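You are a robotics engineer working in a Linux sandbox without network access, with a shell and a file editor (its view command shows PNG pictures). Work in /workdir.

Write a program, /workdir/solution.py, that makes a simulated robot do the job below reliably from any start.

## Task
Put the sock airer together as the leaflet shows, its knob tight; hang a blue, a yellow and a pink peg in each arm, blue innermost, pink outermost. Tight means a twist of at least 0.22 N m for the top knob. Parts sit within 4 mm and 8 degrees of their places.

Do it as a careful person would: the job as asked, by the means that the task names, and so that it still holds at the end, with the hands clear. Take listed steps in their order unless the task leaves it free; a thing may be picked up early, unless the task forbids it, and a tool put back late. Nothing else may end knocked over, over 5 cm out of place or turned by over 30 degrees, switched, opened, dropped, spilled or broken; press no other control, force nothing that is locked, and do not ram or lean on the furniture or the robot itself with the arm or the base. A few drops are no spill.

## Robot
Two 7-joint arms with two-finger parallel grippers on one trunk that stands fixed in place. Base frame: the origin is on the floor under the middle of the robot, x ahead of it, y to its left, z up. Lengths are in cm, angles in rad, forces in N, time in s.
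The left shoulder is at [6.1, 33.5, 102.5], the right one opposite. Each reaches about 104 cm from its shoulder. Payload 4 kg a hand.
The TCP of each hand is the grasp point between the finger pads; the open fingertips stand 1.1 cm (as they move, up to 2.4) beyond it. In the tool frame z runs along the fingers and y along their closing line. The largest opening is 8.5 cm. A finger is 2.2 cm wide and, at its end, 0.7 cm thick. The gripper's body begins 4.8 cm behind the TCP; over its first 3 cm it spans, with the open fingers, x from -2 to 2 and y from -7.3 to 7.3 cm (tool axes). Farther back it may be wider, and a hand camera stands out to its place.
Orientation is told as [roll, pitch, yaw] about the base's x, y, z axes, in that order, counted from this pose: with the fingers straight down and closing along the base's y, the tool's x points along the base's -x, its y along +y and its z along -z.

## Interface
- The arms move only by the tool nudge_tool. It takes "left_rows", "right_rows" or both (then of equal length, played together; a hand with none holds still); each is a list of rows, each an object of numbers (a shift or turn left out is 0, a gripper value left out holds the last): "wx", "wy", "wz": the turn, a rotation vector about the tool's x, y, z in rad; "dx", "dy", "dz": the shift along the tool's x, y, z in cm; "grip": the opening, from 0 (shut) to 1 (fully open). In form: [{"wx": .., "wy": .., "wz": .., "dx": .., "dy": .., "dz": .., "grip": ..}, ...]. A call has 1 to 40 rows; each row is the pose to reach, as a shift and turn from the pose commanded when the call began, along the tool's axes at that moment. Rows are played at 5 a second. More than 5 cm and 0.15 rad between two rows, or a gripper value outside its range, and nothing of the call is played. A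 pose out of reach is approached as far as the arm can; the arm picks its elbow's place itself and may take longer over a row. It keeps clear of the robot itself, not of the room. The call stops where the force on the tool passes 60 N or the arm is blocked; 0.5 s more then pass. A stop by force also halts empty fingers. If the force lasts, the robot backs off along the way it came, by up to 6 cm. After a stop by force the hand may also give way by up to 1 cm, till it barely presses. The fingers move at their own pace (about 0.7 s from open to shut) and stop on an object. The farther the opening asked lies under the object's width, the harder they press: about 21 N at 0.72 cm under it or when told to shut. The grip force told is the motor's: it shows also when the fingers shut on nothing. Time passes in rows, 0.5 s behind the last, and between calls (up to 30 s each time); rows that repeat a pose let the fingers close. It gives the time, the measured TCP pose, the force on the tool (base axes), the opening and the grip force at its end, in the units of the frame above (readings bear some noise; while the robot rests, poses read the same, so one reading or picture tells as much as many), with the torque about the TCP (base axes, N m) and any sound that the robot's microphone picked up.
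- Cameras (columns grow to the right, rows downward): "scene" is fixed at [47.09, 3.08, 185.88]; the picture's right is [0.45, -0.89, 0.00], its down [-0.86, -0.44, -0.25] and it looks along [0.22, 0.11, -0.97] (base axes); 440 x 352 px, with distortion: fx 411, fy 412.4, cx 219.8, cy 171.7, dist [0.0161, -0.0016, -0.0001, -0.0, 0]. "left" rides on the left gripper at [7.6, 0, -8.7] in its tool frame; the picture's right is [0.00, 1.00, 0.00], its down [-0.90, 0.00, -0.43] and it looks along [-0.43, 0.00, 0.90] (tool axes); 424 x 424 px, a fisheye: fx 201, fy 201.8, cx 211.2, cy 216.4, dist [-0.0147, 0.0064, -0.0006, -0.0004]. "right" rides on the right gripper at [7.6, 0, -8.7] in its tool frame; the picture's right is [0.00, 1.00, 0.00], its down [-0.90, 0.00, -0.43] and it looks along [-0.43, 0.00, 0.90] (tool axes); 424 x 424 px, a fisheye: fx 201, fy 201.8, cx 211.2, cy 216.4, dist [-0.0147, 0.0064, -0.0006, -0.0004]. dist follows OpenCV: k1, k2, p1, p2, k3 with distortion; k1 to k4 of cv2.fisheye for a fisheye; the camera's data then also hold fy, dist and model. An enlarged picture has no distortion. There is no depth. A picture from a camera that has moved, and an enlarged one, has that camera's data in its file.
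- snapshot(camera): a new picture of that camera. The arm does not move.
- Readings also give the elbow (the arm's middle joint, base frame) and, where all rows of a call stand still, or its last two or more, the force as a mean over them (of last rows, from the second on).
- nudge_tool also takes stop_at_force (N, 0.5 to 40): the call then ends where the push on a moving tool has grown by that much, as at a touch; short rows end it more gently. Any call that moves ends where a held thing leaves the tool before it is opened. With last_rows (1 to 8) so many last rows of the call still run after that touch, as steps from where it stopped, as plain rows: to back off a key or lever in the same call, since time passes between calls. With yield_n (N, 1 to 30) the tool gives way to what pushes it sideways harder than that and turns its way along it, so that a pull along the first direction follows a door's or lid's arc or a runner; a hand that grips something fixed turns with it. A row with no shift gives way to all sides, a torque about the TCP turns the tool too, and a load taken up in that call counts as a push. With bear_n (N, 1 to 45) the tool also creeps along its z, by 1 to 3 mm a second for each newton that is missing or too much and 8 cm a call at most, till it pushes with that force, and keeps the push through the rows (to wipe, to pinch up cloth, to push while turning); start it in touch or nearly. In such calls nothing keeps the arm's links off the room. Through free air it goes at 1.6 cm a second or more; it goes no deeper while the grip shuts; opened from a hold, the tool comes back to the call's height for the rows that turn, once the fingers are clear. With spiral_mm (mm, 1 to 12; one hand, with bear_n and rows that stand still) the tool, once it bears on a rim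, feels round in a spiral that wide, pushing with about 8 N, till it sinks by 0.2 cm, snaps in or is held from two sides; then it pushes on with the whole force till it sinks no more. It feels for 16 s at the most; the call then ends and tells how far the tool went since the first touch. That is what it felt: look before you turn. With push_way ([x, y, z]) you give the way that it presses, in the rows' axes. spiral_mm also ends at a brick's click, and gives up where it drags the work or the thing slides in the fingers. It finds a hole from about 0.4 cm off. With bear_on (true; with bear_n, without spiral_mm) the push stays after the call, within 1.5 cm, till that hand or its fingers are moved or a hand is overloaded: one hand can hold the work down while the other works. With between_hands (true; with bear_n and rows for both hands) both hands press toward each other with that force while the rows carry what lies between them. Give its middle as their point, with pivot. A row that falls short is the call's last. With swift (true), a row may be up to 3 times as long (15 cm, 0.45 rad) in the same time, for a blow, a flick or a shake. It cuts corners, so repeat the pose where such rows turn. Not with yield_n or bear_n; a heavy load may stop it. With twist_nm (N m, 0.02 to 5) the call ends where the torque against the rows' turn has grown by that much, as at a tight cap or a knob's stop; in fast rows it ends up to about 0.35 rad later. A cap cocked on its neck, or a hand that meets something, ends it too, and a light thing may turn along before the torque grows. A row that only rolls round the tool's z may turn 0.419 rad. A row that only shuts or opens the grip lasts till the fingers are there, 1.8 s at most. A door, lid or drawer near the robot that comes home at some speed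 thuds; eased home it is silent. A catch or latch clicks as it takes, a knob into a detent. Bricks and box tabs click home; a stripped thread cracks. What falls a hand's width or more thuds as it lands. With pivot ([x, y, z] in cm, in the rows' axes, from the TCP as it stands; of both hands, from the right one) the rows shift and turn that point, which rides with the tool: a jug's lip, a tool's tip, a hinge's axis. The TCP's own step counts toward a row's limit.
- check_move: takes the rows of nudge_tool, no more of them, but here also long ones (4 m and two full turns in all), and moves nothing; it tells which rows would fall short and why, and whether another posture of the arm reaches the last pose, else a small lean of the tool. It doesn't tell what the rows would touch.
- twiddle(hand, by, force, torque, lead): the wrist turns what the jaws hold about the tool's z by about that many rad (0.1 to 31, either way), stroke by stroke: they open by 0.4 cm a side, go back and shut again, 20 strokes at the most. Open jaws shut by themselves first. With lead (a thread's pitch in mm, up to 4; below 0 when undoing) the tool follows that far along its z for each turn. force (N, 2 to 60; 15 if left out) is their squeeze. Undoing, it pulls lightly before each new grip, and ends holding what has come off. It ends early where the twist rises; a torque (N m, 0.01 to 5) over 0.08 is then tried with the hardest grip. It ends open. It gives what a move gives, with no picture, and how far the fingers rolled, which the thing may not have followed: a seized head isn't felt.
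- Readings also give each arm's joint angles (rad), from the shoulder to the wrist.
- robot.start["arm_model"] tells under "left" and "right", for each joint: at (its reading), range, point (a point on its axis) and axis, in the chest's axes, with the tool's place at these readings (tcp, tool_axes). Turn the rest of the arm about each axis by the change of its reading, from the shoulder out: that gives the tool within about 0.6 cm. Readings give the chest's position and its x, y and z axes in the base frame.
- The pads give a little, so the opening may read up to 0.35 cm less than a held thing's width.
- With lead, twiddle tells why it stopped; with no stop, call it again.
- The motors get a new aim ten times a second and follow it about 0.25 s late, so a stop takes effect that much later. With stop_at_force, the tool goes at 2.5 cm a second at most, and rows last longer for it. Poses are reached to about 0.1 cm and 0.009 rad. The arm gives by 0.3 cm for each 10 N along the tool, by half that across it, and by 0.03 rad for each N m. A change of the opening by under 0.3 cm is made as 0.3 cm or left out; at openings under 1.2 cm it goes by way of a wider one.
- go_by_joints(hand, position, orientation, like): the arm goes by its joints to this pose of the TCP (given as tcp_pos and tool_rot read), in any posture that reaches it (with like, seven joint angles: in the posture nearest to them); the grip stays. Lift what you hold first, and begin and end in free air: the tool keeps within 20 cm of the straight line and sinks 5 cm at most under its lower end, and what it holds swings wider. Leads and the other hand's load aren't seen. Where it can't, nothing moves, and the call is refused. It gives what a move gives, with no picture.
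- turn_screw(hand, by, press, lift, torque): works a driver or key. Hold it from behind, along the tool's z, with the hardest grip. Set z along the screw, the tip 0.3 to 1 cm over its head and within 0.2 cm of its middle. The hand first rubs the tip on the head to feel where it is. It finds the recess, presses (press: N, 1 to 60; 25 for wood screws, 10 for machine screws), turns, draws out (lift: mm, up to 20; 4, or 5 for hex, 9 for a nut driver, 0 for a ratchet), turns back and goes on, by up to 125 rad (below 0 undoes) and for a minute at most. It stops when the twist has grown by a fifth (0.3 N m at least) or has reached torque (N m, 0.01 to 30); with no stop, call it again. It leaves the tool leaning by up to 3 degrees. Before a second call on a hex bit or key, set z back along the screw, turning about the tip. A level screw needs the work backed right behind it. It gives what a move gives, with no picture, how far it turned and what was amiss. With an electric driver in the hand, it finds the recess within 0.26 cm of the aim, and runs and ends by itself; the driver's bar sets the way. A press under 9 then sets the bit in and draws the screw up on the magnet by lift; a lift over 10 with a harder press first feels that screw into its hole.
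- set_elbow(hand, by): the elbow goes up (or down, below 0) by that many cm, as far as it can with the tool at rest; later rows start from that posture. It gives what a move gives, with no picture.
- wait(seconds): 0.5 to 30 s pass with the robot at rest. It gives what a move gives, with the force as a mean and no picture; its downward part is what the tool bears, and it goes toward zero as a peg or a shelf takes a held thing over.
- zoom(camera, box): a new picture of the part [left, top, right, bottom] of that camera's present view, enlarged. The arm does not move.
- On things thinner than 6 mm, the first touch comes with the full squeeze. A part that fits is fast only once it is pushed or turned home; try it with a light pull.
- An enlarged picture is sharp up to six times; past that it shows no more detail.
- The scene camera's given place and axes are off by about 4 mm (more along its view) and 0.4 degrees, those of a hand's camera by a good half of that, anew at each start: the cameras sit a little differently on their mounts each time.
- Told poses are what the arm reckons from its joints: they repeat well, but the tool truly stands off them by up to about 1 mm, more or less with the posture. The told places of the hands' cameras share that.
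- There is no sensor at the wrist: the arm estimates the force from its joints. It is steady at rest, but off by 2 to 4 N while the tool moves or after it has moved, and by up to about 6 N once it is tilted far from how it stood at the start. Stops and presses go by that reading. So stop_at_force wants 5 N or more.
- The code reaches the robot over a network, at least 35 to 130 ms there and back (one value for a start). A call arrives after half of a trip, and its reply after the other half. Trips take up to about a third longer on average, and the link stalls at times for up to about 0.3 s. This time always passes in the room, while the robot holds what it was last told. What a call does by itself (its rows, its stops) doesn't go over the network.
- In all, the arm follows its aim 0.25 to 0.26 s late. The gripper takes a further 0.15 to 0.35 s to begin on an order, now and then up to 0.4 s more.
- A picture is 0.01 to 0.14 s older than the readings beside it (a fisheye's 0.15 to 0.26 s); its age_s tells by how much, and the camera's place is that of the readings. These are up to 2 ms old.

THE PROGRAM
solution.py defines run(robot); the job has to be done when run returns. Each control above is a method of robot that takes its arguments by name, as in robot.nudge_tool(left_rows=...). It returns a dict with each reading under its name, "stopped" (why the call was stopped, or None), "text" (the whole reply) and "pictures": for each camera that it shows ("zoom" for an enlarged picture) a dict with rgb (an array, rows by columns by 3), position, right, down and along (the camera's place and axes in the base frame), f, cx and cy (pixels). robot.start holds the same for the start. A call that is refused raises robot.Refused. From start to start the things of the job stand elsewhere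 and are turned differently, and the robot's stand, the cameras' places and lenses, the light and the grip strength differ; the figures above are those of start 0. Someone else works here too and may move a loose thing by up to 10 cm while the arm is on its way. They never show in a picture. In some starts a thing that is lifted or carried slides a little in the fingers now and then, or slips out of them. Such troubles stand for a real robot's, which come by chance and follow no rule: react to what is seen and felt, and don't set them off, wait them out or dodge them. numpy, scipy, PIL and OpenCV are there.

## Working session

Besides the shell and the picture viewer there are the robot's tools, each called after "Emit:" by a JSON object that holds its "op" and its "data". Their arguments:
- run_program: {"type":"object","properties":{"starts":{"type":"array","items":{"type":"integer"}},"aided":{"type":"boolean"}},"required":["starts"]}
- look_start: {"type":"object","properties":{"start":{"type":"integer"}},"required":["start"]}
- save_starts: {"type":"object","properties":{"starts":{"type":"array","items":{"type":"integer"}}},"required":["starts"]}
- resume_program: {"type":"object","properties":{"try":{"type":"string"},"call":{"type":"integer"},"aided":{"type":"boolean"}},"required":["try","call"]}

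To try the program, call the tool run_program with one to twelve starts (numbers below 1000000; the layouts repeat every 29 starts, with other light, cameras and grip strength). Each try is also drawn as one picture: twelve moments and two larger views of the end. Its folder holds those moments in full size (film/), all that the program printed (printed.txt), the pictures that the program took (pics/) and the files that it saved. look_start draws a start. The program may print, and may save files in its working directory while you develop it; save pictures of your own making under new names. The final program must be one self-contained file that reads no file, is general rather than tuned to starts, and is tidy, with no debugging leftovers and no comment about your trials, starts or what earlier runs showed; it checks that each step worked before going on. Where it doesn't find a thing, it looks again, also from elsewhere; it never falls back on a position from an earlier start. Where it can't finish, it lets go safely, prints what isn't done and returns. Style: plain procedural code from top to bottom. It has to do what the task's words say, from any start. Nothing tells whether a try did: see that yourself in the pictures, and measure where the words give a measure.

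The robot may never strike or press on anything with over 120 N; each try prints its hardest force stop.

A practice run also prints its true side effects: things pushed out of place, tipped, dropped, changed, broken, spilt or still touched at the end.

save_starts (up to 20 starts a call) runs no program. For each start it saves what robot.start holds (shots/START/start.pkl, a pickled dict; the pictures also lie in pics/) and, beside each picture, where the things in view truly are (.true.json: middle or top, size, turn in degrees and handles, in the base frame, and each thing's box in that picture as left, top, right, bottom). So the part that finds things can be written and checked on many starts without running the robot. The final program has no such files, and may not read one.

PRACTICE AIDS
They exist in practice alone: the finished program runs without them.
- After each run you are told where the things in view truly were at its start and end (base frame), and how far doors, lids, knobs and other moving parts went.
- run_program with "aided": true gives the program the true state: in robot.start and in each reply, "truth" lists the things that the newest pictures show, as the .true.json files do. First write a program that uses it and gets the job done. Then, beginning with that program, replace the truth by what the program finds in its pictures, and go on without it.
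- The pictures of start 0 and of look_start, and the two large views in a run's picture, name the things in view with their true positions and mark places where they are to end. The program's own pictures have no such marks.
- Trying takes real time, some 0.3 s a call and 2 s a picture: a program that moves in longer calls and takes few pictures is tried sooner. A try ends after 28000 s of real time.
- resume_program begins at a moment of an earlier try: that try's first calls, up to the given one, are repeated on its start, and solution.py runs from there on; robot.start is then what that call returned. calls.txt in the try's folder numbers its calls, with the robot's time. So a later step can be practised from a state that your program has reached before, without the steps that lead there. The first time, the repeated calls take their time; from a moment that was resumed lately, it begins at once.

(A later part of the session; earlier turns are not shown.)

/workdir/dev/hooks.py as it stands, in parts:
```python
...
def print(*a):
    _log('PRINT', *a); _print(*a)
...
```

Emit:
{"op": "run_program", "data": {"starts": [300,301,302,303,304,305,306,307,308,309,310,311]}}

```text
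start 300: the program ran to its end; ended at 1890 s after 1024 calls; force stops 0; side effects: none; picture: runs/048_start300/film.png
truly, at the start (base frame, cm): airer foot middle [73.9, 13.0, 74.6], turned 106.0 degrees; square post middle [79.3, 39.6, 81.8], turned -88.0 degrees; square hub middle [80.0, -11.3, 74.0], turned -78.0 degrees; slotted arm middle [70.2, 46.1, 74.0], turned 46.0 degrees; slotted arm middle [68.0, 30.6, 72.9], turned 26.0 degrees; slotted arm middle [64.5, -26.6, 72.9], turned 115.0 degrees; slotted arm middle [70.5, -14.9, 74.7], turned -88.0 degrees; pink airer peg middle [56.1, 54.3, 75.9], turned -88.0 degrees; blue airer peg middle [56.2, 50.1, 75.9], turned -88.0 degrees; yellow airer peg middle [56.4, 45.9, 75.9], turned -88.0 degrees; yellow airer peg middle [56.5, 41.7, 75.9], turned -88.0 degrees; pink airer peg middle [56.7, 37.5, 75.9], turned -88.0 degrees; blue airer peg middle [56.8, 33.3, 75.9], turned -88.0 degrees; yellow airer peg middle [57.2, -7.7, 75.9], turned -88.0 degrees; pink airer peg middle [57.3, -11.9, 75.9], turned -88.0 degrees; blue airer peg middle [57.5, -16.1, 75.9], turned -88.0 degrees
truly, at the end (base frame, cm): airer foot middle [62.4, 13.1, 74.6], turned 92.0 degrees; square post middle [62.4, 13.1, 83.1], turned -87.0 degrees; square hub middle [62.4, 13.1, 88.8], turned -88.0 degrees; slotted arm middle [54.3, 12.9, 89.3], turned -178.0 degrees; slotted arm middle [62.2, 21.2, 89.3], turned 91.0 degrees; slotted arm middle [70.4, 13.3, 89.3], turned 2.0 degrees; slotted arm middle [62.7, 5.1, 89.3], turned -87.0 degrees; pink airer peg middle [49.2, 12.8, 89.1], turned -179.0 degrees; blue airer peg middle [62.3, 19.3, 89.1], turned 92.0 degrees; yellow airer peg middle [72.1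, 13.4, 89.2], turned -178.0 degrees; yellow airer peg middle [52.7, 12.8, 89.1], turned -178.0 degrees; pink airer peg middle [62.1, 26.3, 89.1], turned 90.0 degrees; blue airer peg middle [56.2, 12.9, 89.1], turned 1.0 degrees; yellow airer peg middle [62.2, 22.8, 89.1], turned -88.0 degrees; pink airer peg middle [75.6, 13.5, 89.2], turned 2.0 degrees; blue airer peg middle [68.6, 13.3, 89.1], turned 2.0 degrees
Trying again: the arm has to be taken anew.
Trying again: the pink peg left the left hand.
The sock airer is complete.

start 301: the program ran to its end; ended at 1381 s after 753 calls; force stops 0; side effects: none; picture: runs/048_start301/film.png
truly, at the start (base frame, cm): airer foot middle [74.1, 7.6, 74.6], turned -128.0 degrees; square post middle [82.2, 37.4, 81.8], turned -93.0 degrees; square hub middle [70.6, -32.2, 73.9], turned 121.0 degrees; slotted arm middle [55.1, 29.4, 72.5], turned -87.0 degrees; slotted arm middle [73.6, 39.9, 74.2], turned -67.0 degrees; slotted arm middle [63.5, -15.8, 74.7], turned -90.0 degrees; slotted arm middle [69.0, -15.8, 74.7], turned -90.0 degrees; pink airer peg middle [60.4, 54.2, 75.9], turned -93.0 degrees; blue airer peg middle [60.2, 50.0, 75.9], turned -93.0 degrees; yellow airer peg middle [59.9, 45.8, 75.9], turned -93.0 degrees; yellow airer peg middle [59.7, 41.6, 75.9], turned -93.0 degrees; pink airer peg middle [59.4, 37.4, 75.9], turned -93.0 degrees; blue airer peg middle [59.2, 33.2, 75.9], turned -93.0 degrees; yellow airer peg middle [56.0, -8.1, 75.9], turned -90.0 degrees; pink airer peg middle [56.0, -12.3, 75.9], turned -90.0 degrees; blue airer peg middle [56.0, -16.5, 75.9], turned -90.0 degrees
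truly, at the end (base frame, cm): airer foot middle [63.3, 12.5, 74.6], turned -92.0 degrees; square post middle [63.3, 12.5, 83.1], turned -92.0 degrees; square hub middle [63.3, 12.5, 88.8], turned -93.0 degrees; slotted arm middle [71.3, 12.0, 89.3], turned -3.0 degrees; slotted arm middle [63.9, 20.5, 89.3], turned 86.0 degrees; slotted arm middle [62.9, 4.4, 89.3], turned -93.0 degrees; slotted arm middle [55.3, 12.8, 89.3], turned 178.0 degrees; pink airer peg middle [64.3, 25.7, 89.1], turned 88.0 degrees; blue airer peg middle [63.8, 18.7, 89.1], turned 87.0 degrees; yellow airer peg middle [73.0, 11.9, 89.1], turned 176.0 degrees; yellow airer peg middle [53.7, 12.9, 89.1], turned 177.0 degrees; pink airer peg middle [50.2, 13.0, 89.1], turned 177.0 degrees; blue airer peg middle [57.2, 12.7, 89.1], turned 177.0 degrees; yellow airer peg middle [64.0, 22.2, 89.2], turned -94.0 degrees; pink airer peg middle [76.5, 11.7, 89.1], turned -3.0 degrees; blue airer peg middle [69.5, 12.1, 89.1], turned -3.0 degrees
Trying again: the arm is not where it was.
The sock airer is complete.

start 302: the program ran to its end; ended at 1526 s after 785 calls; force stops 0; side effects: none; picture: runs/048_start302/film.png
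truly, at the start (base frame, cm): airer foot middle [65.8, 9.7, 74.6], turned -58.0 degrees; square post middle [83.4, 37.8, 81.8], turned -94.0 degrees; square hub middle [79.5, -31.2, 74.0], turned 83.0 degrees; slotted arm middle [80.2, 54.6, 72.9], turned -50.0 degrees; slotted arm middle [73.8, 29.7, 73.0], turned -119.0 degrees; slotted arm middle [85.7, -13.6, 73.0], turned 15.0 degrees; slotted arm middle [64.6, -21.9, 74.6], turned 94.0 degrees; pink airer peg middle [61.9, 55.0, 75.9], turned -94.0 degrees; blue airer peg middle [61.6, 50.8, 75.9], turned -94.0 degrees; yellow airer peg middle [61.2, 46.6, 75.9], turned -94.0 degrees; yellow airer peg middle [60.9, 42.4, 75.9], turned -94.0 degrees; pink airer peg middle [60.6, 38.2, 75.9], turned -94.0 degrees; blue airer peg middle [60.3, 34.0, 75.9], turned -94.0 degrees; yellow airer peg middle [57.6, -7.0, 75.9], turned -93.0 degrees; pink airer peg middle [57.4, -11.2, 75.9], turned -93.0 degrees; blue airer peg middle [57.2, -15.4, 75.9], turned -93.0 degrees
truly, at the end (base frame, cm): airer foot middle [62.1, 13.1, 74.6], turned -93.0 degrees; square post middle [62.1, 13.1, 83.1], turned -93.0 degrees; square hub middle [62.1, 13.1, 88.8], turned 85.0 degrees; slotted arm middle [61.5, 5.1, 89.3], turned -94.0 degrees; slotted arm middle [54.1, 13.8, 89.3], turned 175.0 degrees; slotted arm middle [70.1, 12.4, 89.3], turned -5.0 degrees; slotted arm middle [62.9, 21.1, 89.3], turned 84.0 degrees; pink airer peg middle [49.0, 14.3, 89.1], turned 175.0 degrees; blue airer peg middle [62.7, 19.3, 89.1], turned -96.0 degrees; yellow airer peg middle [71.8, 12.3, 89.2], turned 175.0 degrees; yellow airer peg middle [52.5, 14.0, 89.1], turned -5.0 degrees; pink airer peg middle [63.4, 26.3, 89.1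], turned 85.0 degrees; blue airer peg middle [56.0, 13.7, 89.1], turned -5.0 degrees; yellow airer peg middle [63.1, 22.8, 89.1], turned 85.0 degrees; pink airer peg middle [75.3, 12.0, 89.1], turned -5.0 degrees; blue airer peg middle [68.3, 12.6, 89.1], turned -5.0 degrees
Trying again: the post is not where it was.
The sock airer is complete.

start 303: the program ran to its end; ended at 1525 s after 860 calls; force stops 0; side effects: none; picture: runs/048_start303/film.png
truly, at the start (base frame, cm): airer foot middle [76.4, 11.4, 74.6], turned -24.0 degrees; square post middle [82.0, 43.6, 81.8], turned -89.0 degrees; square hub middle [80.8, -7.5, 74.0], turned -80.0 degrees; slotted arm middle [72.3, 55.4, 74.7], turned 141.0 degrees; slotted arm middle [73.9, 34.0, 73.0], turned -114.0 degrees; slotted arm middle [64.3, -17.9, 73.9], turned -111.0 degrees; slotted arm middle [76.2, -12.1, 74.3], turned -92.0 degrees; pink airer peg middle [59.2, 58.9, 75.9], turned -89.0 degrees; blue airer peg middle [59.2, 54.7, 75.9], turned -89.0 degrees; yellow airer peg middle [59.3, 50.5, 75.9], turned -89.0 degrees; yellow airer peg middle [59.3, 46.3, 75.9], turned -89.0 degrees; pink airer peg middle [59.4, 42.1, 75.9], turned -89.0 degrees; blue airer peg middle [59.4, 37.9, 75.9], turned -89.0 degrees; yellow airer peg middle [58.1, -3.0, 75.9], turned -90.0 degrees; pink airer peg middle [58.1, -7.2, 75.9], turned -90.0 degrees; blue airer peg middle [58.1, -11.4, 75.9], turned -90.0 degrees
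truly, at the end (base frame, cm): airer foot middle [67.9, 17.1, 74.6], turned -60.0 degrees; square post middle [67.9, 17.1, 83.2], turned -150.0 degrees; square hub middle [67.9, 17.1, 88.8], turned -61.0 degrees; slotted arm middle [64.2, 24.2, 89.3], turned 118.0 degrees; slotted arm middle [60.9, 13.2, 89.3], turned -151.0 degrees; slotted arm middle [75.0, 20.9, 89.3], turned 28.0 degrees; slotted arm middle [71.8, 10.1, 89.3], turned -61.0 degrees; pink airer peg middle [61.7, 28.8, 89.2], turned 119.0 degrees; blue airer peg middle [65.1, 22.5, 89.1], turned 118.0 degrees; yellow airer peg middle [63.4, 25.7, 89.1], turned 118.0 degrees; yellow airer peg middle [72.7, 8.5, 89.2], turned -61.0 degrees; pink airer peg middle [74.3, 5.5, 89.1], turned -61.0 degrees; blue airer peg middle [62.5, 14.1, 89.1], turned -151.0 degrees; yellow airer peg middle [59.5, 12.4, 89.1], turned 29.0 degrees; pink airer peg middle [56.4, 10.7, 89.1], turned 29.0 degrees; blue airer peg middle [73.4, 20.1, 89.1], turned 28.0 degrees
Trying again: the pink peg left the left hand.
Trying again: the pink peg is not in its place.
Trying again: the pink peg is not in its place.
The sock airer is complete.

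start 304: the program ran to its end; ended at 1780 s after 1027 calls; force stops 0; side effects: none; picture: runs/048_start304/film.png
truly, at the start (base frame, cm): airer foot middle [73.0, 19.8, 74.6], turned 18.0 degrees; square post middle [89.8, 51.4, 81.8], turned -81.0 degrees; square hub middle [85.9, -1.2, 74.0], turned -161.0 degrees; slotted arm middle [78.7, 41.0, 73.0], turned -64.0 degrees; slotted arm middle [78.9, 65.6, 74.2], turned -95.0 degrees; slotted arm middle [70.6, -5.7, 74.7], turned -90.0 degrees; slotted arm middle [85.0, -12.7, 73.4], turned -8.0 degrees; pink airer peg middle [64.9, 63.2, 75.9], turned -81.0 degrees; blue airer peg middle [65.6, 59.0, 75.9], turned -81.0 degrees; yellow airer peg middle [66.2, 54.9, 75.9], turned -81.0 degrees; yellow airer peg middle [66.9, 50.7, 75.9], turned -81.0 degrees; pink airer peg middle [67.6, 46.6, 75.9], turned -81.0 degrees; blue airer peg middle [68.2, 42.4, 75.9], turned -81.0 degrees; yellow airer peg middle [63.1, 2.0, 75.9], turned -90.0 degrees; pink airer peg middle [63.1, -2.2, 75.9], turned -90.0 degrees; blue airer peg middle [63.1, -6.4, 75.9], turned -90.0 degrees
truly, at the end (base frame, cm): airer foot middle [68.0, 22.5, 74.6], turned 20.0 degrees; square post middle [68.0, 22.5, 83.1], turned -160.0 degrees; square hub middle [68.0, 22.5, 88.8], turned -161.0 degrees; slotted arm middle [70.5, 14.9, 89.3], turned -71.0 degrees; slotted arm middle [60.4, 19.9, 89.3], turned -161.0 degrees; slotted arm middle [65.5, 30.1, 89.3], turned 108.0 degrees; slotted arm middle [75.6, 25.0, 89.3], turned 18.0 degrees; pink airer peg middle [63.9, 35.0, 89.1], turned 108.0 degrees; blue airer peg middle [62.1, 20.5, 89.1], turned -161.0 degrees; yellow airer peg middle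 [58.8, 19.3, 89.1], turned -161.0 degrees; yellow airer peg middle [65.0, 31.7, 89.1], turned 108.0 degrees; pink airer peg middle [55.5, 18.1, 89.1], turned -161.0 degrees; blue airer peg middle [66.1, 28.4, 89.1], turned -72.0 degrees; yellow airer peg middle [77.3, 25.5, 89.1], turned 18.0 degrees; pink airer peg middle [72.1, 9.9, 89.1], turned -72.0 degrees; blue airer peg middle [73.9, 24.4, 89.1], turned 18.0 degrees
Trying again: the hub left the right hand.
Trying again: the arm left the left hand.
Trying again: the blue peg left the left hand.
The sock airer is complete.

start 305: the program ran to its end; ended at 1375 s after 746 calls; force stops 0; side effects: none; picture: runs/048_start305/film.png
truly, at the start (base frame, cm): airer foot middle [76.2, 23.2, 74.6], turned 135.0 degrees; square post middle [85.2, 46.4, 81.8], turned -95.0 degrees; square hub middle [86.6, -0.7, 74.0], turned 3.0 degrees; slotted arm middle [75.0, 43.1, 73.4], turned -2.0 degrees; slotted arm middle [71.8, 55.8, 73.8], turned -13.0 degrees; slotted arm middle [70.1, -7.2, 74.7], turned 86.0 degrees; slotted arm middle [81.5, -19.7, 73.4], turned -174.0 degrees; pink airer peg middle [63.9, 63.7, 75.9], turned -95.0 degrees; blue airer peg middle [63.5, 59.5, 75.9], turned -95.0 degrees; yellow airer peg middle [63.2, 55.3, 75.9], turned -95.0 degrees; yellow airer peg middle [62.8, 51.1, 75.9], turned -95.0 degrees; pink airer peg middle [62.5, 47.0, 75.9], turned -95.0 degrees; blue airer peg middle [62.2, 42.8, 75.9], turned -95.0 degrees; yellow airer peg middle [64.5, 2.3, 75.9], turned -93.0 degrees; pink airer peg middle [64.3, -1.9, 75.9], turned -93.0 degrees; blue airer peg middle [64.1, -6.1, 75.9], turned -93.0 degrees
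truly, at the end (base frame, cm): airer foot middle [66.3, 22.1, 74.6], turned 100.0 degrees; square post middle [66.3, 22.1, 83.2], turned -170.0 degrees; square hub middle [66.3, 22.1, 88.8], turned 9.0 degrees; slotted arm middle [74.2, 23.4, 89.3], turned 9.0 degrees; slotted arm middle [67.6, 14.2, 89.3], turned -81.0 degrees; slotted arm middle [65.2, 30.1, 89.3], turned 98.0 degrees; slotted arm middle [58.3, 20.9, 89.3], turned -171.0 degrees; pink airer peg middle [53.2, 20.1, 89.2], turned -172.0 degrees; blue airer peg middle [60.2, 21.2, 89.1], turned -172.0 degrees; yellow airer peg middle [75.9, 23.7, 89.1], turned -171.0 degrees; yellow airer peg middle [56.6, 20.6, 89.2], turned -171.0 degrees; pink airer peg middle [64.5, 35.2, 89.1], turned 98.0 degrees; blue airer peg middle [65.4, 28.3, 89.1], turned 98.0 degrees; yellow airer peg middle [65.0, 31.7, 89.1], turned -82.0 degrees; pink airer peg middle [79.3, 24.2, 89.1], turned 8.0 degrees; blue airer peg middle [72.3, 23.1, 89.1], turned 9.0 degrees
The sock airer is complete.

start 306: the program ran to its end; ended at 1414 s after 753 calls; force stops 0; side effects: none; picture: runs/048_start306/film.png
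truly, at the start (base frame, cm): airer foot middle [76.3, 10.9, 74.6], turned -148.0 degrees; square post middle [81.2, 41.5, 81.8], turned -88.0 degrees; square hub middle [80.2, -12.0, 74.0], turned -83.0 degrees; slotted arm middle [69.6, 33.5, 73.0], turned -148.0 degrees; slotted arm middle [68.5, 54.1, 74.2], turned 105.0 degrees; slotted arm middle [62.5, -23.6, 74.0], turned 95.0 degrees; slotted arm middle [70.3, -14.7, 74.7], turned -93.0 degrees; pink airer peg middle [58.0, 56.3, 75.9], turned -88.0 degrees; blue airer peg middle [58.2, 52.1, 75.9], turned -88.0 degrees; yellow airer peg middle [58.3, 47.9, 75.9], turned -88.0 degrees; yellow airer peg middle [58.4, 43.7, 75.9], turned -88.0 degrees; pink airer peg middle [58.5, 39.5, 75.9], turned -88.0 degrees; blue airer peg middle [58.7, 35.3, 75.9], turned -88.0 degrees; yellow airer peg middle [57.8, -6.2, 75.9], turned -93.0 degrees; pink airer peg middle [57.6, -10.4, 75.9], turned -93.0 degrees; blue airer peg middle [57.3, -14.6, 75.9], turned -93.0 degrees
truly, at the end (base frame, cm): airer foot middle [66.9, 16.1, 74.6], turned -151.0 degrees; square post middle [66.9, 16.1, 83.1], turned -61.0 degrees; square hub middle [66.9, 16.1, 88.8], turned -62.0 degrees; slotted arm middle [63.2, 23.2, 89.3], turned 117.0 degrees; slotted arm middle [70.7, 9.1, 89.3], turned -61.0 degrees; slotted arm middle [59.8, 12.3, 89.3], turned -152.0 degrees; slotted arm middle [73.9, 19.9, 89.3], turned 28.0 degrees; pink airer peg middle [55.3, 9.8, 89.1], turned -152.0 degrees; blue airer peg middle [61.4, 13.2, 89.1], turned -153.0 degrees; yellow airer peg middle [62.4, 24.7, 89.1], turned 118.0 degrees; yellow airer peg middle [58.3, 11.5, 89.1], turned -152.0 degrees; pink airer peg middle [60.8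, 27.8, 89.1], turned 118.0 degrees; blue airer peg middle [64.0, 21.6, 89.1], turned -62.0 degrees; yellow airer peg middle [71.6, 7.5, 89.2], turned -62.0 degrees; pink airer peg middle [78.5, 22.4, 89.2], turned 29.0 degrees; blue airer peg middle [72.4, 19.0, 89.1], turned 29.0 degrees
Trying again: the hub is not where it was.
The sock airer is complete.

start 307: the program ran to its end; ended at 1534 s after 850 calls; force stops 0; side effects: none; picture: runs/048_start307/film.png
truly, at the start (base frame, cm): airer foot middle [65.1, 19.0, 74.6], turned -49.0 degrees; square post middle [85.0, 46.1, 81.8], turned -81.0 degrees; square hub middle [80.6, -8.0, 74.0], turned -81.0 degrees; slotted arm middle [68.7, 51.3, 74.7], turned -81.0 degrees; slotted arm middle [74.2, 52.2, 74.7], turned -81.0 degrees; slotted arm middle [65.4, -11.1, 74.7], turned -91.0 degrees; slotted arm middle [71.1, -24.9, 73.3], turned -40.0 degrees; pink airer peg middle [60.1, 57.7, 75.9], turned -81.0 degrees; blue airer peg middle [60.8, 53.5, 75.9], turned -81.0 degrees; yellow airer peg middle [61.5, 49.4, 75.9], turned -81.0 degrees; yellow airer peg middle [62.1, 45.2, 75.9], turned -81.0 degrees; pink airer peg middle [62.8, 41.1, 75.9], turned -81.0 degrees; blue airer peg middle [63.5, 37.0, 75.9], turned -81.0 degrees; yellow airer peg middle [58.0, -3.3, 75.9], turned -91.0 degrees; pink airer peg middle [58.0, -7.5, 75.9], turned -91.0 degrees; blue airer peg middle [57.9, -11.7, 75.9], turned -91.0 degrees
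truly, at the end (base frame, cm): airer foot middle [65.1, 19.0, 74.6], turned -49.0 degrees; square post middle [65.1, 19.0, 83.1], turned -49.0 degrees; square hub middle [65.1, 19.0, 88.8], turned -49.0 degrees; slotted arm middle [59.1, 13.7, 89.3], turned -138.0 degrees; slotted arm middle [60.0, 25.2, 89.3], turned 129.0 degrees; slotted arm middle [71.2, 24.2, 89.3], turned 41.0 degrees; slotted arm middle [70.3, 12.9, 89.3], turned -49.0 degrees; pink airer peg middle [55.3, 10.2, 89.1], turned -139.0 degrees; blue airer peg middle [61.2, 23.8, 89.1], turned 129.0 degrees; yellow airer peg middle [57.9, 12.6, 89.1], turned -139.0 degrees; yellow airer peg middle [58.9, 26.5, 89.1], turned 130.0 degrees; pink airer peg middle [56.7, 29.2, 89.1], turned -51.0 degrees; blue airer peg middle [60.5, 14.9, 89.1], turned 41.0 degrees; yellow airer peg middle [71.5, 11.6, 89.1], turned -50.0 degrees; pink airer peg middle [75.2, 27.6, 89.1], turned 41.0 degrees; blue airer peg middle [69.2, 14.3, 89.1], turned -49.0 degrees
Trying again: the post has to be taken anew.
The sock airer is complete.

start 308: the program ran to its end; ended at 1675 s after 913 calls; force stops 0; side effects: none; picture: runs/048_start308/film.png
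truly, at the start (base frame, cm): airer foot middle [70.3, 12.1, 74.6], turned 38.0 degrees; square post middle [79.8, 38.8, 81.8], turned -95.0 degrees; square hub middle [80.9, -12.8, 74.0], turned -83.0 degrees; slotted arm middle [72.8, 50.4, 74.7], turned 127.0 degrees; slotted arm middle [69.2, 31.1, 72.9], turned 18.0 degrees; slotted arm middle [66.2, -26.4, 72.9], turned 92.0 degrees; slotted arm middle [74.8, -25.2, 73.4], turned -86.0 degrees; pink airer peg middle [58.5, 56.1, 75.9], turned -95.0 degrees; blue airer peg middle [58.2, 52.0, 75.9], turned -95.0 degrees; yellow airer peg middle [57.8, 47.8, 75.9], turned -95.0 degrees; yellow airer peg middle [57.5, 43.6, 75.9], turned -95.0 degrees; pink airer peg middle [57.1, 39.4, 75.9], turned -95.0 degrees; blue airer peg middle [56.8, 35.2, 75.9], turned -95.0 degrees; yellow airer peg middle [58.4, -7.3, 75.9], turned -93.0 degrees; pink airer peg middle [58.3, -11.5, 75.9], turned -93.0 degrees; blue airer peg middle [58.1, -15.7, 75.9], turned -93.0 degrees
truly, at the end (base frame, cm): airer foot middle [63.2, 13.1, 74.6], turned -5.0 degrees; square post middle [63.2, 13.1, 83.1], turned -94.0 degrees; square hub middle [63.2, 13.1, 88.8], turned -96.0 degrees; slotted arm middle [64.2, 21.1, 89.3], turned 83.0 degrees; slotted arm middle [55.2, 13.9, 89.3], turned 174.0 degrees; slotted arm middle [71.2, 12.3, 89.3], turned -6.0 degrees; slotted arm middle [62.6, 5.1, 89.3], turned -94.0 degrees; pink airer peg middle [64.8, 26.2, 89.1], turned -96.0 degrees; blue airer peg middle [57.1, 13.7, 89.1], turned 174.0 degrees; yellow airer peg middle [72.9, 12.1, 89.1], turned 174.0 degrees; yellow airer peg middle [64.4, 22.7, 89.1], turned 84.0 degrees; pink airer peg middle [50.1, 14.5, 89.1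], turned 174.0 degrees; blue airer peg middle [64.0, 19.2, 89.1], turned 84.0 degrees; yellow airer peg middle [53.6, 14.1, 89.1], turned 174.0 degrees; pink airer peg middle [76.4, 11.7, 89.2], turned -6.0 degrees; blue airer peg middle [69.4, 12.4, 89.1], turned -6.0 degrees
Trying again: the foot is not where it was.
The sock airer is complete.

start 309: the program ran to its end; ended at 1799 s after 1038 calls; force stops 0; side effects: none; picture: runs/048_start309/film.png
truly, at the start (base frame, cm): airer foot middle [44.7, 53.9, 74.6], turned -75.0 degrees; square post middle [36.2, 77.7, 81.8], turned -45.0 degrees; square hub middle [74.0, 41.1, 74.0], turned -37.0 degrees; slotted arm middle [20.0, 72.3, 74.7], turned -45.0 degrees; slotted arm middle [23.8, 76.3, 74.7], turned -45.0 degrees; slotted arm middle [55.8, 16.7, 73.4], turned 135.0 degrees; slotted arm middle [74.3, 29.1, 74.6], turned 155.0 degrees; pink airer peg middle [9.2, 72.4, 75.9], turned -45.0 degrees; blue airer peg middle [12.2, 69.5, 75.9], turned -45.0 degrees; yellow airer peg middle [15.2, 66.5, 75.9], turned -45.0 degrees; yellow airer peg middle [18.2, 63.6, 75.9], turned -45.0 degrees; pink airer peg middle [21.2, 60.6, 75.9], turned -45.0 degrees; blue airer peg middle [24.1, 57.7, 75.9], turned -45.0 degrees; yellow airer peg middle [54.3, 28.9, 75.9], turned -47.0 degrees; pink airer peg middle [57.2, 25.8, 75.9], turned -47.0 degrees; blue airer peg middle [60.1, 22.7, 75.9], turned -47.0 degrees
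truly, at the end (base frame, cm): airer foot middle [50.0, 53.6, 74.6], turned -106.0 degrees; square post middle [50.1, 53.6, 83.2], turned -106.0 degrees; square hub middle [50.1, 53.6, 88.8], turned -16.0 degrees; slotted arm middle [47.9, 45.9, 89.3], turned -106.0 degrees; slotted arm middle [52.3, 61.3, 89.3], turned 74.0 degrees; slotted arm middle [57.8, 51.4, 89.3], turned -16.0 degrees; slotted arm middle [42.4, 56.0, 89.3], turned 162.0 degrees; pink airer peg middle [53.8, 66.3, 89.1], turned -106.0 degrees; blue airer peg middle [56.0, 51.9, 89.1], turned 164.0 degrees; yellow airer peg middle [40.8, 56.5, 89.1], turned 163.0 degrees; yellow airer peg middle [47.5, 44.3, 89.1], turned -106.0 degrees; pink airer peg middle [46.5, 40.9, 89.2], turned -106.0 degrees; blue airer peg middle [44.2, 55.5, 89.1], turned 163.0 degrees; yellow airer peg middle [59.4, 50.9, 89.1], turned -16.0 degrees; pink airer peg middle [62.8, 50.0, 89.1], turned -16.0 degrees; blue airer peg middle [48.4, 47.7, 89.1], turned 74.0 degrees
Trying again: the arm left the left hand.
Trying again: the arm is not where it was.
The sock airer is complete.

start 310: the program ran to its end; ended at 1691 s after 918 calls; force stops 0; side effects: none; picture: runs/048_start310/film.png
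truly, at the start (base frame, cm): airer foot middle [77.8, 24.1, 74.6], turned -133.0 degrees; square post middle [85.4, 46.7, 81.8], turned -93.0 degrees; square hub middle [81.7, -0.7, 74.0], turned -86.0 degrees; slotted arm middle [75.8, 54.3, 73.4], turned 157.0 degrees; slotted arm middle [79.5, 65.8, 72.9], turned -16.0 degrees; slotted arm middle [70.0, -4.8, 74.7], turned -94.0 degrees; slotted arm middle [75.5, -19.1, 73.4], turned -179.0 degrees; pink airer peg middle [63.5, 63.2, 75.9], turned -93.0 degrees; blue airer peg middle [63.3, 59.0, 75.9], turned -93.0 degrees; yellow airer peg middle [63.1, 54.9, 75.9], turned -93.0 degrees; yellow airer peg middle [62.9, 50.7, 75.9], turned -93.0 degrees; pink airer peg middle [62.7, 46.5, 75.9], turned -93.0 degrees; blue airer peg middle [62.5, 42.3, 75.9], turned -93.0 degrees; yellow airer peg middle [63.0, 3.4, 75.9], turned -94.0 degrees; pink airer peg middle [62.8, -0.8, 75.9], turned -94.0 degrees; blue airer peg middle [62.5, -5.0, 75.9], turned -94.0 degrees
truly, at the end (base frame, cm): airer foot middle [66.2, 22.5, 74.6], turned -167.0 degrees; square post middle [66.2, 22.5, 83.1], turned -167.0 degrees; square hub middle [66.2, 22.5, 88.8], turned -78.0 degrees; slotted arm middle [64.6, 30.4, 89.3], turned 101.0 degrees; slotted arm middle [74.0, 24.1, 89.3], turned 11.0 degrees; slotted arm middle [67.9, 14.7, 89.3], turned -77.0 degrees; slotted arm middle [58.3, 20.9, 89.3], turned -168.0 degrees; pink airer peg middle [69.1, 9.6, 89.1], turned 101.0 degrees; blue airer peg middle [60.1, 21.3, 89.1], turned -169.0 degrees; yellow airer peg middle [75.7, 24.5, 89.1], turned -168.0 degrees; yellow airer peg middle [64.3, 32.0, 89.1], turned 102.0 degrees; pink airer peg middle [63.6, 35.5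, 89.1], turned 101.0 degrees; blue airer peg middle [65.0, 28.6, 89.1], turned 101.0 degrees; yellow airer peg middle [56.7, 20.5, 89.1], turned 12.0 degrees; pink airer peg middle [53.3, 19.8, 89.1], turned 12.0 degrees; blue airer peg middle [72.3, 23.8, 89.1], turned 11.0 degrees
Trying again: the left hand did not get where it was sent.
Trying again: the pink peg left the left hand.
The sock airer is complete.

start 311: the program ran to its end; ended at 2222 s after 1479 calls; force stops 3, the hardest at 62 N; side effects: none; picture: runs/048_start311/film.png
truly, at the start (base frame, cm): airer foot middle [73.1, 11.3, 74.6], turned 175.0 degrees; square post middle [79.2, 40.8, 81.8], turned -90.0 degrees; square hub middle [80.2, -10.5, 74.0], turned -76.0 degrees; slotted arm middle [69.2, 45.5, 74.7], turned 168.0 degrees; slotted arm middle [68.6, 31.7, 73.0], turned -57.0 degrees; slotted arm middle [68.7, -26.2, 73.4], turned -15.0 degrees; slotted arm middle [70.7, -14.4, 74.7], turned -86.0 degrees; pink airer peg middle [56.6, 56.5, 75.9], turned -90.0 degrees; blue airer peg middle [56.6, 52.3, 75.9], turned -90.0 degrees; yellow airer peg middle [56.5, 48.1, 75.9], turned -90.0 degrees; yellow airer peg middle [56.5, 43.9, 75.9], turned -90.0 degrees; pink airer peg middle [56.5, 39.7, 75.9], turned -90.0 degrees; blue airer peg middle [56.5, 35.5, 75.9], turned -90.0 degrees; yellow airer peg middle [57.2, -7.5, 75.9], turned -86.0 degrees; pink airer peg middle [57.5, -11.7, 75.9], turned -86.0 degrees; blue airer peg middle [57.8, -15.9, 75.9], turned -86.0 degrees
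truly, at the end (base frame, cm): airer foot middle [71.1, -10.7, 74.9], turned 169.0 degrees; square post middle [71.2, -10.1, 83.5], turned -102.0 degrees; square hub middle [71.2, -9.7, 89.1], turned -13.0 degrees; slotted arm middle [73.0, -1.9, 89.0], turned 77.0 degrees; slotted arm middle [69.4, -17.5, 90.1], turned -103.0 degrees; slotted arm middle [63.4, -7.9, 89.4], turned 167.0 degrees; slotted arm middle [79.0, -11.4, 89.6], turned -13.0 degrees; pink airer peg middle [56.6, 56.5, 75.9], turned -90.0 degrees; blue airer peg middle [56.6, 52.3, 75.9], turned -90.0 degrees; yellow airer peg middle [56.5, 48.1, 75.9], turned -90.0 degrees; yellow airer peg middle [56.5, 43.9, 75.9], turned -90.0 degrees; pink airer peg middle [56.5, 39.7, 75.9], turned -90.0 degrees; blue airer peg middle [56.5, 35.5, 75.9], turned -90.0 degrees; yellow airer peg middle [54.6, -17.5, 76.0], turned -94.0 degrees; pink airer peg middle [54.5, -21.7, 76.0], turned -96.0 degrees; blue airer peg middle [53.9, -25.9, 76.0], turned -94.0 degrees
Trying again: the hub is not where it was.
Trying again: the hub is not where it was.
Trying again: the hub is not where it was.
Trying again: the hub is not where it was.
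Trying again: the hub is not where it was.
Trying again: the hub is not where it was.
Trying again: the hub is not where it was.
Trying again: the hub has to be taken anew.
Trying again: the hub is not in its place.
Trying again: the arm is not where it was.
Trying again: the arm is not where it was.
Trying again: the hub is not in its place.
Trying again: the hub is not in its place.
Trying again: the hub is not in its place.
Trying again: the hub is not in its place.
Trying again: the hub is not where it was.
Trying again: the hub is not where it was.
Trying again: the hub is not where it was.
Trying again: the hub is not where it was.
Trying again: the left hand did not get where it was sent.
Trying again: the left hand did not get where it was sent.
Trying again: the left hand did not get where it was sent.
Trying again: the left hand did not get where it was sent.
Trying again: the hub is not where it was.
Not done: hub, arm, arm, arm, arm, knob, blue peg, blue peg, blue peg, blue peg, yellow peg, yellow peg, yellow peg, yellow peg, pink peg, pink peg, pink peg, pink peg
```

```bash
cd /workdir; mkdir -p /workdir/pics/311; cp runs/048_start311/pics/00[0-9]_*.png pics/311/ 2>/dev/null; rm -rf runs/*/pics; dev/lg 048_start311 0 620 170 | head -130
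```

```text
 1 10 ! go_by_joints left None None [17.82, 69.61, 106.49] F [0.0, 1.5, 0.1] M [-0.01, -0.01, -0.19]
 3 18 ! go_by_joints right None None [31.21, -62.03, 106.53] F [0.2, 1.8, 0.5] M [-0.12, -0.07, -0.02]
 30 20 survey s1 scene cpu 20 missing ['blue peg', 'blue peg', 'yellow peg', 'yellow peg', 'pink peg', 'pink peg', 'arm', 'arm']
 30 20 survey s2 scene cpu 15 missing ['blue peg', 'blue peg', 'yellow peg', 'yellow peg', 'pink peg', 'pink peg', 'arm', 'arm', 'knob']
 34 58 ALIGN left 0.72 [0.27 0.07 -0.44] [-0.02 0.1 0.07]
 41 61 survey s3 left cpu 8 missing ['blue peg', 'blue peg', 'yellow peg', 'yellow peg', 'pink peg', 'pink peg', 'arm', 'arm']
 47 83 ALIGN right 0.79 [0.29 0.17 -0.06] [0.01 0.08 0.01]
 54 86 survey s4 right cpu 8 missing ['board', 'blue peg', 'blue peg', 'yellow peg', 'yellow peg', 'pink peg', 'pink peg', 'arm', 'arm']
 54 86 ALIGN scene 0.66 [0.98 -0.6 0.35] [-0.17 -0.35 -0.15]
 54 86 STEP 0 foot 1 real 508 cpu 83
 54 86 STEP 1 post 1 real 508 cpu 84
 54 86 way post left cost 0.9 g6 at [0. -0.51 13.71] z [0. 0.26 -0.97] y [1. 0. 0.] hold 0.1
 60 112 v5 loose left q0.73 e10.4 post#3 [79.2 40.8 81.85] y-90.0 t0.3
 64 118 press None left [0.05 -0.01 -0.02] F [-0.2 -0.1 0.9] 
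 65 118 v6 loose left q0.69 e11.7 post#3 [79.22 40.78 81.86] y-90.1 t0.3
 68 123 v7 load left q0.68 e11.4 post#3 [79.17 40.79 84.74] y-90.0 t0.3
 68 123 way post left cost 0.5 g0 at [0.01 -0.47 13.59] z [-0. 0.26 -0.97] y [1. 0. -0.] hold 0.1
 71 130 v8 host left q0.85 e24.6 foot#2 [73.15 11.3 74.57] y84.9 t0.1
 72 130 v9 load left q0.70 e11.2 post#3 [70.06 11.46 87.47] y-95.3 t0.0
 75 133 v10 load left q0.71 e12.0 post#3 [73.05 11.3 87.44] y-95.3 t0.2
 79 142 press None left [0. -0.03 1.03] F [0.1 0.2 1.] off seat [0.08 -0.05 0.11]
 80 142 v11 load left q0.64 e9.3 post#3 [73.15 11.25 83.23] y-95.3 t0.3
 83 146 v12 host left q0.88 e19.7 foot#2 [73.09 11.27 74.58] y85.4 t0.3
 84 146 v13 seated left q0.72 e10.1 post#3 [73.12 11.26 83.35] y84.9 t0.2
 84 146 rise 0.22
 84 146 STEP 2 hub 1 real 589 cpu 89
 84 146 way hub left cost 6.5 g693 at [0.56 0.69 1.72] z [-0.32 -0.46 -0.83] y [-0.91 0.39 0.14] hold 3.9
 89 154 v14 loose left q0.42 e1.3 hub#4 [93.56 8.11 73.74] y87.1 t11.1
 89 154 PRINT Trying again: the hub is not where it was.
 117 167 survey s15 scene cpu 41 missing []
 117 167 STEP 3 hub 1 real 751 cpu 136
 117 167 way hub right cost 4.6 g628 at [0.27 -0.75 1.76] z [-0.13 0.5 -0.86] y [0.99 0. -0.15] hold 2.3
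 122 207 v16 loose right q0.05 e-6.8 hub#4 [79.99 -10.39 73.99] y-76.2 t0.0
 122 207 PRINT Trying again: the hub is not where it was.
 152 220 survey s17 scene cpu 32 missing []
 152 220 STEP 4 hub 1 real 895 cpu 175
 152 220 way hub right cost 5.2 g117 at [0. 2.35 1.88] z [0. -0.5 -0.87] y [-1. -0. -0.] hold 1.8
 159 263 v18 loose right q0.05 e-6.3 hub#4 [79.99 -10.39 73.99] y103.8 t0.0
 159 263 PRINT Trying again: the hub is not where it was.
 187 273 survey s19 scene cpu 28 missing []
 187 273 STEP 5 hub 1 real 990 cpu 208
 187 273 way hub right cost 6.3 g665 at [-0.22 -0.72 1.78] z [0.15 0.48 -0.87] y [-0.96 0.3 -0.] hold 2.9
 193 314 v20 loose right q0.04 e-5.7 hub#4 [79.99 -10.39 73.99] y-76.2 t0.0
 193 314 PRINT Trying again: the hub is not where it was.
 224 330 survey s21 scene cpu 30 missing []
 224 330 STEP 6 hub 1 real 1099 cpu 244
 224 330 way hub right cost 6.6 g1042 at [0.69 -0.56 1.72] z [-0.46 0.32 -0.83] y [0.39 0.91 0.14] hold 3.9
 231 372 v22 loose right q0.05 e-5.8 hub#4 [79.99 -10.39 73.99] y-76.2 t0.0
 231 372 PRINT Trying again: the hub is not where it was.
 259 383 survey s23 scene cpu 30 missing []
 259 383 STEP 7 hub 1 real 1205 cpu 280
 259 383 way hub right cost 6.8 g1043 at [0.69 -0.56 1.72] z [-0.46 0.32 -0.83] y [-0.39 -0.91 -0.14] hold 3.9
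 263 421 v24 loose right q0.04 e-6.7 hub#4 [79.99 -10.39 73.99] y-76.2 t0.0
 263 421 PRINT Trying again: the hub is not where it was.
 293 434 survey s25 scene cpu 28 missing []
 293 434 STEP 8 hub 1 real 1295 cpu 314
 293 434 way hub right cost 6.9 g962 at [-0.72 -0.22 1.78] z [0.48 0.15 -0.87] y [-0.3 0.96 0.] hold 2.9
 300 476 v26 loose right q0.04 e-5.9 hub#4 [79.99 -10.39 73.99] y13.8 t0.0
 300 476 PRINT Trying again: the hub is not where it was.
 328 486 survey s27 scene cpu 28 missing []
 328 486 STEP 9 hub 1 real 1387 cpu 347
 328 486 way hub left cost 6.9 g1024 at [0.69 0.56 1.72] z [-0.46 -0.32 -0.83] y [-0.39 0.91 -0.14] hold 3.9
 331 526 v28 loose left q0.78 e20.9 hub#4 [80.18 -10.55 73.99] y103.8 t0.2
 335 534 press None left [-0.02 0.01 -0.] F [0.4 0.6 0.1] 
 336 534 v29 loose left q0.68 e17.8 hub#4 [80.16 -10.55 74.01] y103.8 t0.3
 340 539 v30 load left q0.30 e0.5 hub#4 [80.58 -10.87 76.46] y109.8 t64.8
 340 539 way hub left cost 1.4 g0 at [0.79 0.15 1.94] z [-0.52 -0. -0.85] y [-0. 1. -0.] hold 0.2
 343 546 v31 host left q0.76 e8.7 foot#2 [73.14 11.34 74.59] y84.7 t0.2
 344 546 v32 host left q0.67 e7.5 post#3 [73.12 11.32 83.15] y84.7 t0.4
 346 546 v33 load left q0.36 e1.9 hub#4 [68.29 11.17 93.92] y174.5 t1.0
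 350 552 v34 load left q0.35 e2.4 hub#4 [73.02 11.34 93.81] y175.0 t26.0
 352 557 press None left [0.08 -0.06 5.31] F [0.4 0.2 0.2] off seat [0.09 -0.08 4.45]
 354 557 v35 load left q0.41 e4.2 hub#4 [72.93 11.23 92.61] y174.6 t16.4
 355 560 way hub left cost 1.4 g0 at [0.79 0.15 1.94] z [-0.52 -0. -0.85] y [-0. 1. -0.] hold 0.2
 358 564 v36 host left q0.78 e9.5 foot#2 [73.08 11.34 74.59] y84.4 t0.3
 359 564 v37 host left q0.70 e8.4 post#3 [73.09 11.34 83.15] y84.9 t0.4
 361 564 v38 load left q0.40 e3.4 hub#4 [68.14 11.28 93.88] y174.7 t6.7
 365 570 v39 load left q0.40 e3.9 hub#4 [72.84 11.34 93.87] y174.8 t16.5
 369 577 press None left [0.01 0.04 5.33] F [1.2 -1.7 1.6] off seat [-0.07 0.07 4.45]
 371 577 v40 load left q0.38 e2.1 hub#4 [73.12 11.34 92.53] y174.7 t17.0
 372 580 way hub left cost 1.4 g0 at [0.79 0.15 1.94] z [-0.52 -0. -0.85] y [-0. 1. -0.] hold 0.2
 375 584 v41 host left q0.77 e9.3 foot#2 [73.12 11.32 74.59] y84.2 t0.3
 376 584 v42 host left q0.72 e8.7 post#3 [73.11 11.31 83.15] y84.6 t0.3
 378 584 v43 load left q0.41 e4.3 hub#4 [67.84 11.29 93.89] y175.2 t13.2
 382 590 v44 load left q0.38 e3.1 hub#4 [72.85 11.25 93.85] y174.6 t17.0
 386 597 press None left [0.07 -0.04 5.33] F [1.3 -1.8 0.6] off seat [0.08 -0.17 4.46]
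 388 597 v45 load left q0.39 e2.5 hub#4 [73.29 11.09 92.58] y174.8 t17.8
 389 600 way hub left cost 1.4 g0 at [0.79 0.15 1.94] z [-0.52 -0. -0.85] y [-0. 1. -0.] hold 0.2
 392 604 v46 host left q0.77 e9.4 foot#2 [73.15 11.31 74.59] y84.5 t0.3
 393 604 v47 host left q0.69 e8.2 post#3 [73.12 11.29 83.16] y84.3 t0.2
 395 604 v48 load left q0.39 e3.2 hub#4 [68.26 11.24 93.84] y174.7 t5.6
 399 610 v49 load left q0.41 e3.3 hub#4 [73.13 11.28 93.81] y174.5 t17.0
 403 617 press None left [0.03 -0.04 5.23] F [0.8 -0.7 0.8] off seat [0.12 0.1 4.43]
 405 617 v50 load left q0.40 e3.9 hub#4 [72.96 11.38 92.64] y174.2 t16.7
 406 620 way hub left cost 1.4 g0 at [0.79 0.15 1.94] z [-0.52 -0. -0.85] y [-0. 1. -0.] hold 0.2
 409 624 v51 host left q0.77 e9.6 foot#2 [73.12 11.33 74.59] y84.7 t0.2
 410 624 v52 host left q0.70 e8.5 post#3 [73.09 11.3 83.15] y84.7 t0.3
 412 624 v53 load left q0.38 e2.5 hub#4 [68.19 11.27 93.83] y174.3 t6.4
 416 630 v54 load left q0.39 e3.5 hub#4 [72.83 11.3 93.87] y174.8 t16.9
 420 637 press None left [-0.01 0.01 5.3] F [1.4 -0.9 0.8] off seat [-0.17 -0.05 4.47]
 422 637 v55 load left q0.35 e2.6 hub#4 [72.78 11.24 92.52] y174.6 t25.3
 423 640 way hub left cost 1.4 g0 at [0.79 0.15 1.94] z [-0.52 -0. -0.85] y [-0. 1. -0.] hold 0.2
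 426 644 v56 host left q0.77 e9.6 foot#2 [73.13 11.29 74.59] y85.1 t0.3
 427 644 v57 host left q0.70 e8.3 post#3 [73.11 11.29 83.15] y84.5 t0.3
 429 644 v58 load left q0.40 e3.3 hub#4 [68.22 11.25 93.98] y174.2 t5.6
 433 650 v59 load left q0.41 e4.2 hub#4 [72.86 11.33 93.91] y174.9 t16.2
 437 657 press None left [0.06 -0.07 5.28] F [2.1 -0.9 0.2] off seat [0.21 -0.21 4.45]
 439 657 v60 load left q0.40 e3.3 hub#4 [73.27 11.08 92.46] y174.3 t15.7
 440 660 way hub left cost 1.4 g0 at [0.79 0.15 1.94] z [-0.52 -0. -0.85] y [-0. 1. -0.] hold 0.2
 443 664 v61 host left q0.76 e9.3 foot#2 [73.17 11.33 74.58] y85.4 t0.2
 444 664 v62 host left q0.69 e8.3 post#3 [73.12 11.31 83.15] y84.5 t0.3
 446 664 v63 load left q0.39 e2.8 hub#4 [68.21 11.25 93.98] y174.2 t1.5
 450 670 v64 load left q0.37 e2.7 hub#4 [73.28 11.23 93.92] y174.2 t1.3
 454 677 press None left [0.05 -0.01 5.28] F [1.1 0.2 0.2] off seat [0.09 0.14 4.42]
 456 677 v65 load left q0.36 e2.1 hub#4 [73.4 11.39 92.68] y174.7 t0.1
 457 680 way hub left cost 1.4 g0 at [0.79 0.15 1.94] z [-0.52 -0. -0.85] y [-0. 1. -0.] hold 0.2
 460 684 v66 host left q0.78 e9.1 foot#2 [73.14 11.32 74.59] y85.6 t0.1
 461 684 v67 host left q0.71 e8.0 post#3 [73.13 11.27 83.15] y84.4 t0.2
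 463 684 v68 load left q0.35 e2.9 hub#4 [68.16 11.26 94.58] y174.5 t4.5
 467 690 v69 load left q0.40 e3.0 hub#4 [73.25 11.19 93.83] y174.6 t17.0
 471 697 press None left [0.14 -0.03 5.38] F [1.4 -0.3 0.4] off seat [0.02 -0.24 4.46]
 473 697 v70 load left q0.41 e3.8 hub#4 [73.23 11. 92.52] y174.6 t17.0
 474 700 way hub left cost 1.4 g0 at [0.79 0.15 1.94] z [-0.52 -0. -0.85] y [-0. 1. -0.] hold 0.2
 477 704 v71 host left q0.79 e9.8 foot#2 [73.16 11.28 74.59] y86.5 t0.1
 478 704 v72 host left q0.70 e8.6 post#3 [73.1 11.28 83.16] y84.6 t0.2
 480 704 v73 load left q0.35 e2.7 hub#4 [68.11 11.24 94.62] y174.6 t0.6
 484 710 v74 load left q0.31 e1.4 hub#4 [73.07 11.27 94.6] y174.6 t5.1
 488 718 press None left [0.07 -0.09 5.23] F [1. -0.2 0.2] off seat [0.35 -0.03 4.41]
 490 718 v75 load left q0.37 e2.6 hub#4 [73.6 11.21 92.58] y174.6 t5.4
 494 731 press None left [0.02 0.03 1.05] F [0.2 -2.6 1.8] off seat [7.9 44. -14.65]
```

View /workdir/runs/048_start311/film.png

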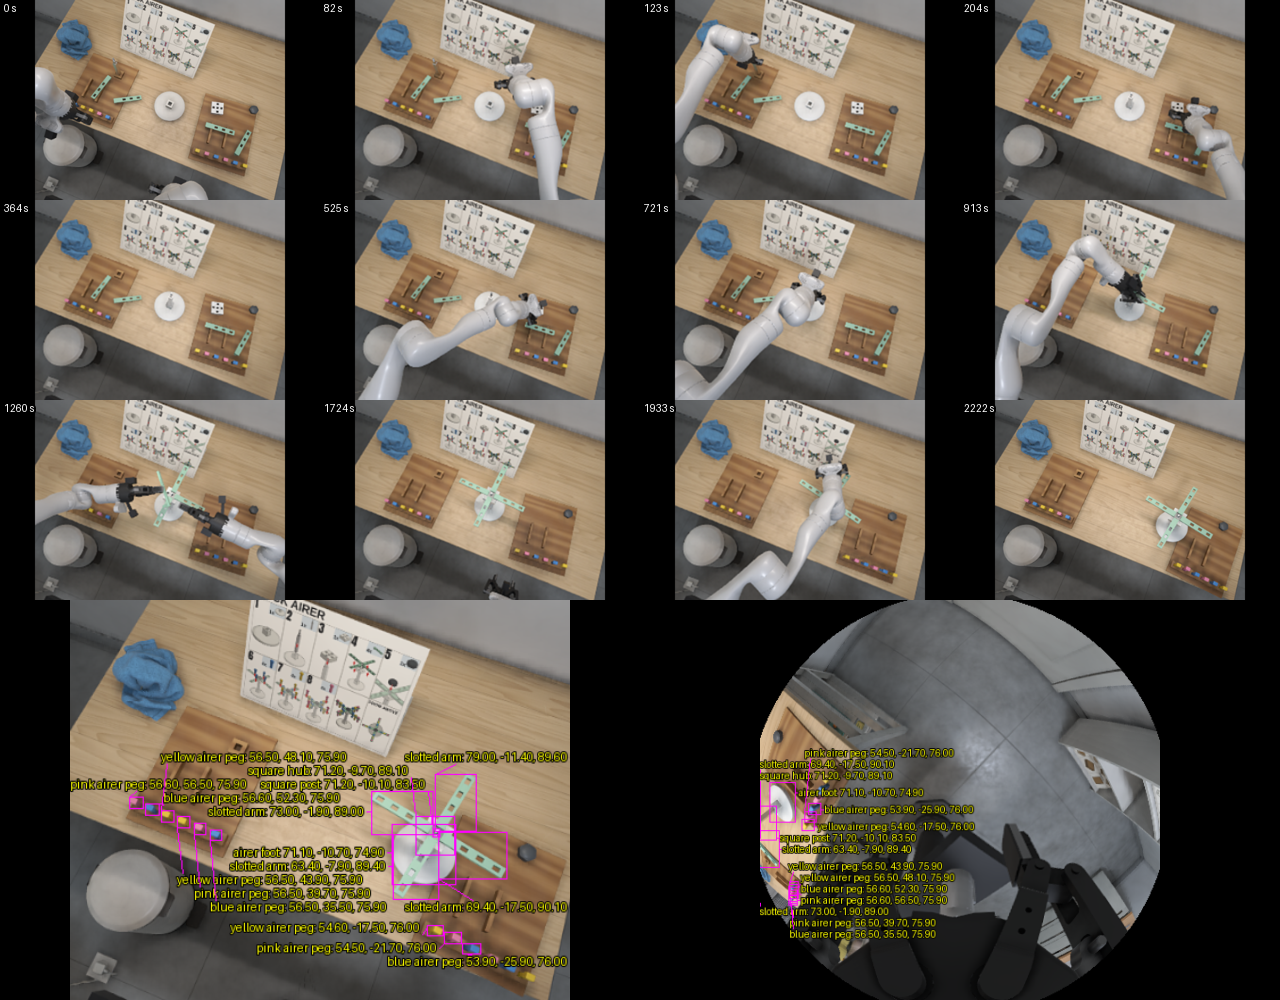

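```bash
cd /workdir/runs/048_start311; python - <<'E'
from PIL import Image
ims=[Image.open(f'{n}.jpg') for n in ('s1','s4')]
print([i.size for i in ims])
ims=[ims[0].resize((1000,1000)),ims[1].resize((700,700))]
o=Image.new('RGB',(1700,1000));o.paste(ims[0],(0,0));o.paste(ims[1],(1000,0));o.save('/workdir/pics/a.png')
E
ls; cat /workdir/dev/r1.py
```

```text
[(1960, 1960), (800, 800)]
calls.txt
film
film.png
log.txt
printed.txt
s1.jpg
s1.pkl
s106.jpg
s110.jpg
s112.jpg
s15.jpg
s17.jpg
s176.jpg
s19.jpg
s197.jpg
s199.jpg
s2.jpg
s2.pkl
s201.jpg
s201.pkl
s203.jpg
s205.jpg
s207.jpg
s209.jpg
s21.jpg
s210.jpg
s211.jpg
s212.jpg
s213.jpg
s213.pkl
s23.jpg
s25.jpg
s27.jpg
s3.jpg
s3.pkl
s4.jpg
s4.pkl
s76.jpg
solution.py
z.pkl
"""replay get_ready from recorded looks"""
import lib
from lib import *
import glob
d=glob.glob('/workdir/runs/036*'+sys.argv[1])[0]; z=pickle.load(open(d+'/looks.pkl','rb')); L=z['looks']; it=iter(L); Zs=[]
state.update(pickle.loads(L[0]['state'])); state['lens']=z['lens']
lib.call=lambda name,**k:{'pictures':{'zoom':Zs.pop(0)}}
for n in ('travel','park','grip','swing_over'): setattr(lib,n,lambda *a:True)
_look=lib.look; V=[]
def look2(cam,*a):
    l=next(it); assert l['args'][0]==cam and l['args'][2:]==a[1:],(l['args'],a); state['reading']=pickle.loads(l['state'])['reading']; Zs[:]=l['zooms']
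    return _look(*l['args'])
lib.look=look2
_sv=lib.survey; ims=[]
def sv(view,*a):
    _sv(view,*a); o=[]
    for t in things('loose'):
        if in_sight(t,view)>.5:
            q=rated(SHAPES[t['kind']],t['pose'],screened(view,t),layers_for(t,view)).share; o.append('%s%.0f'%(t['name'][:2],100*q))
    print(sys.argv[1],view['camera'],np.log(state['gains'][view['camera']])[::2].round(2),'miss',[t['name'] for t in things('missing')],*o)
    V.append(view)
lib.survey=sv
get_ready()
pickle.dump(([{**v,'chroma':None} for v in V],{k:v for k,v in state.items() if k not in('lens','first view')}),open('/tmp/r%s.pkl'%sys.argv[1],'wb'))
```

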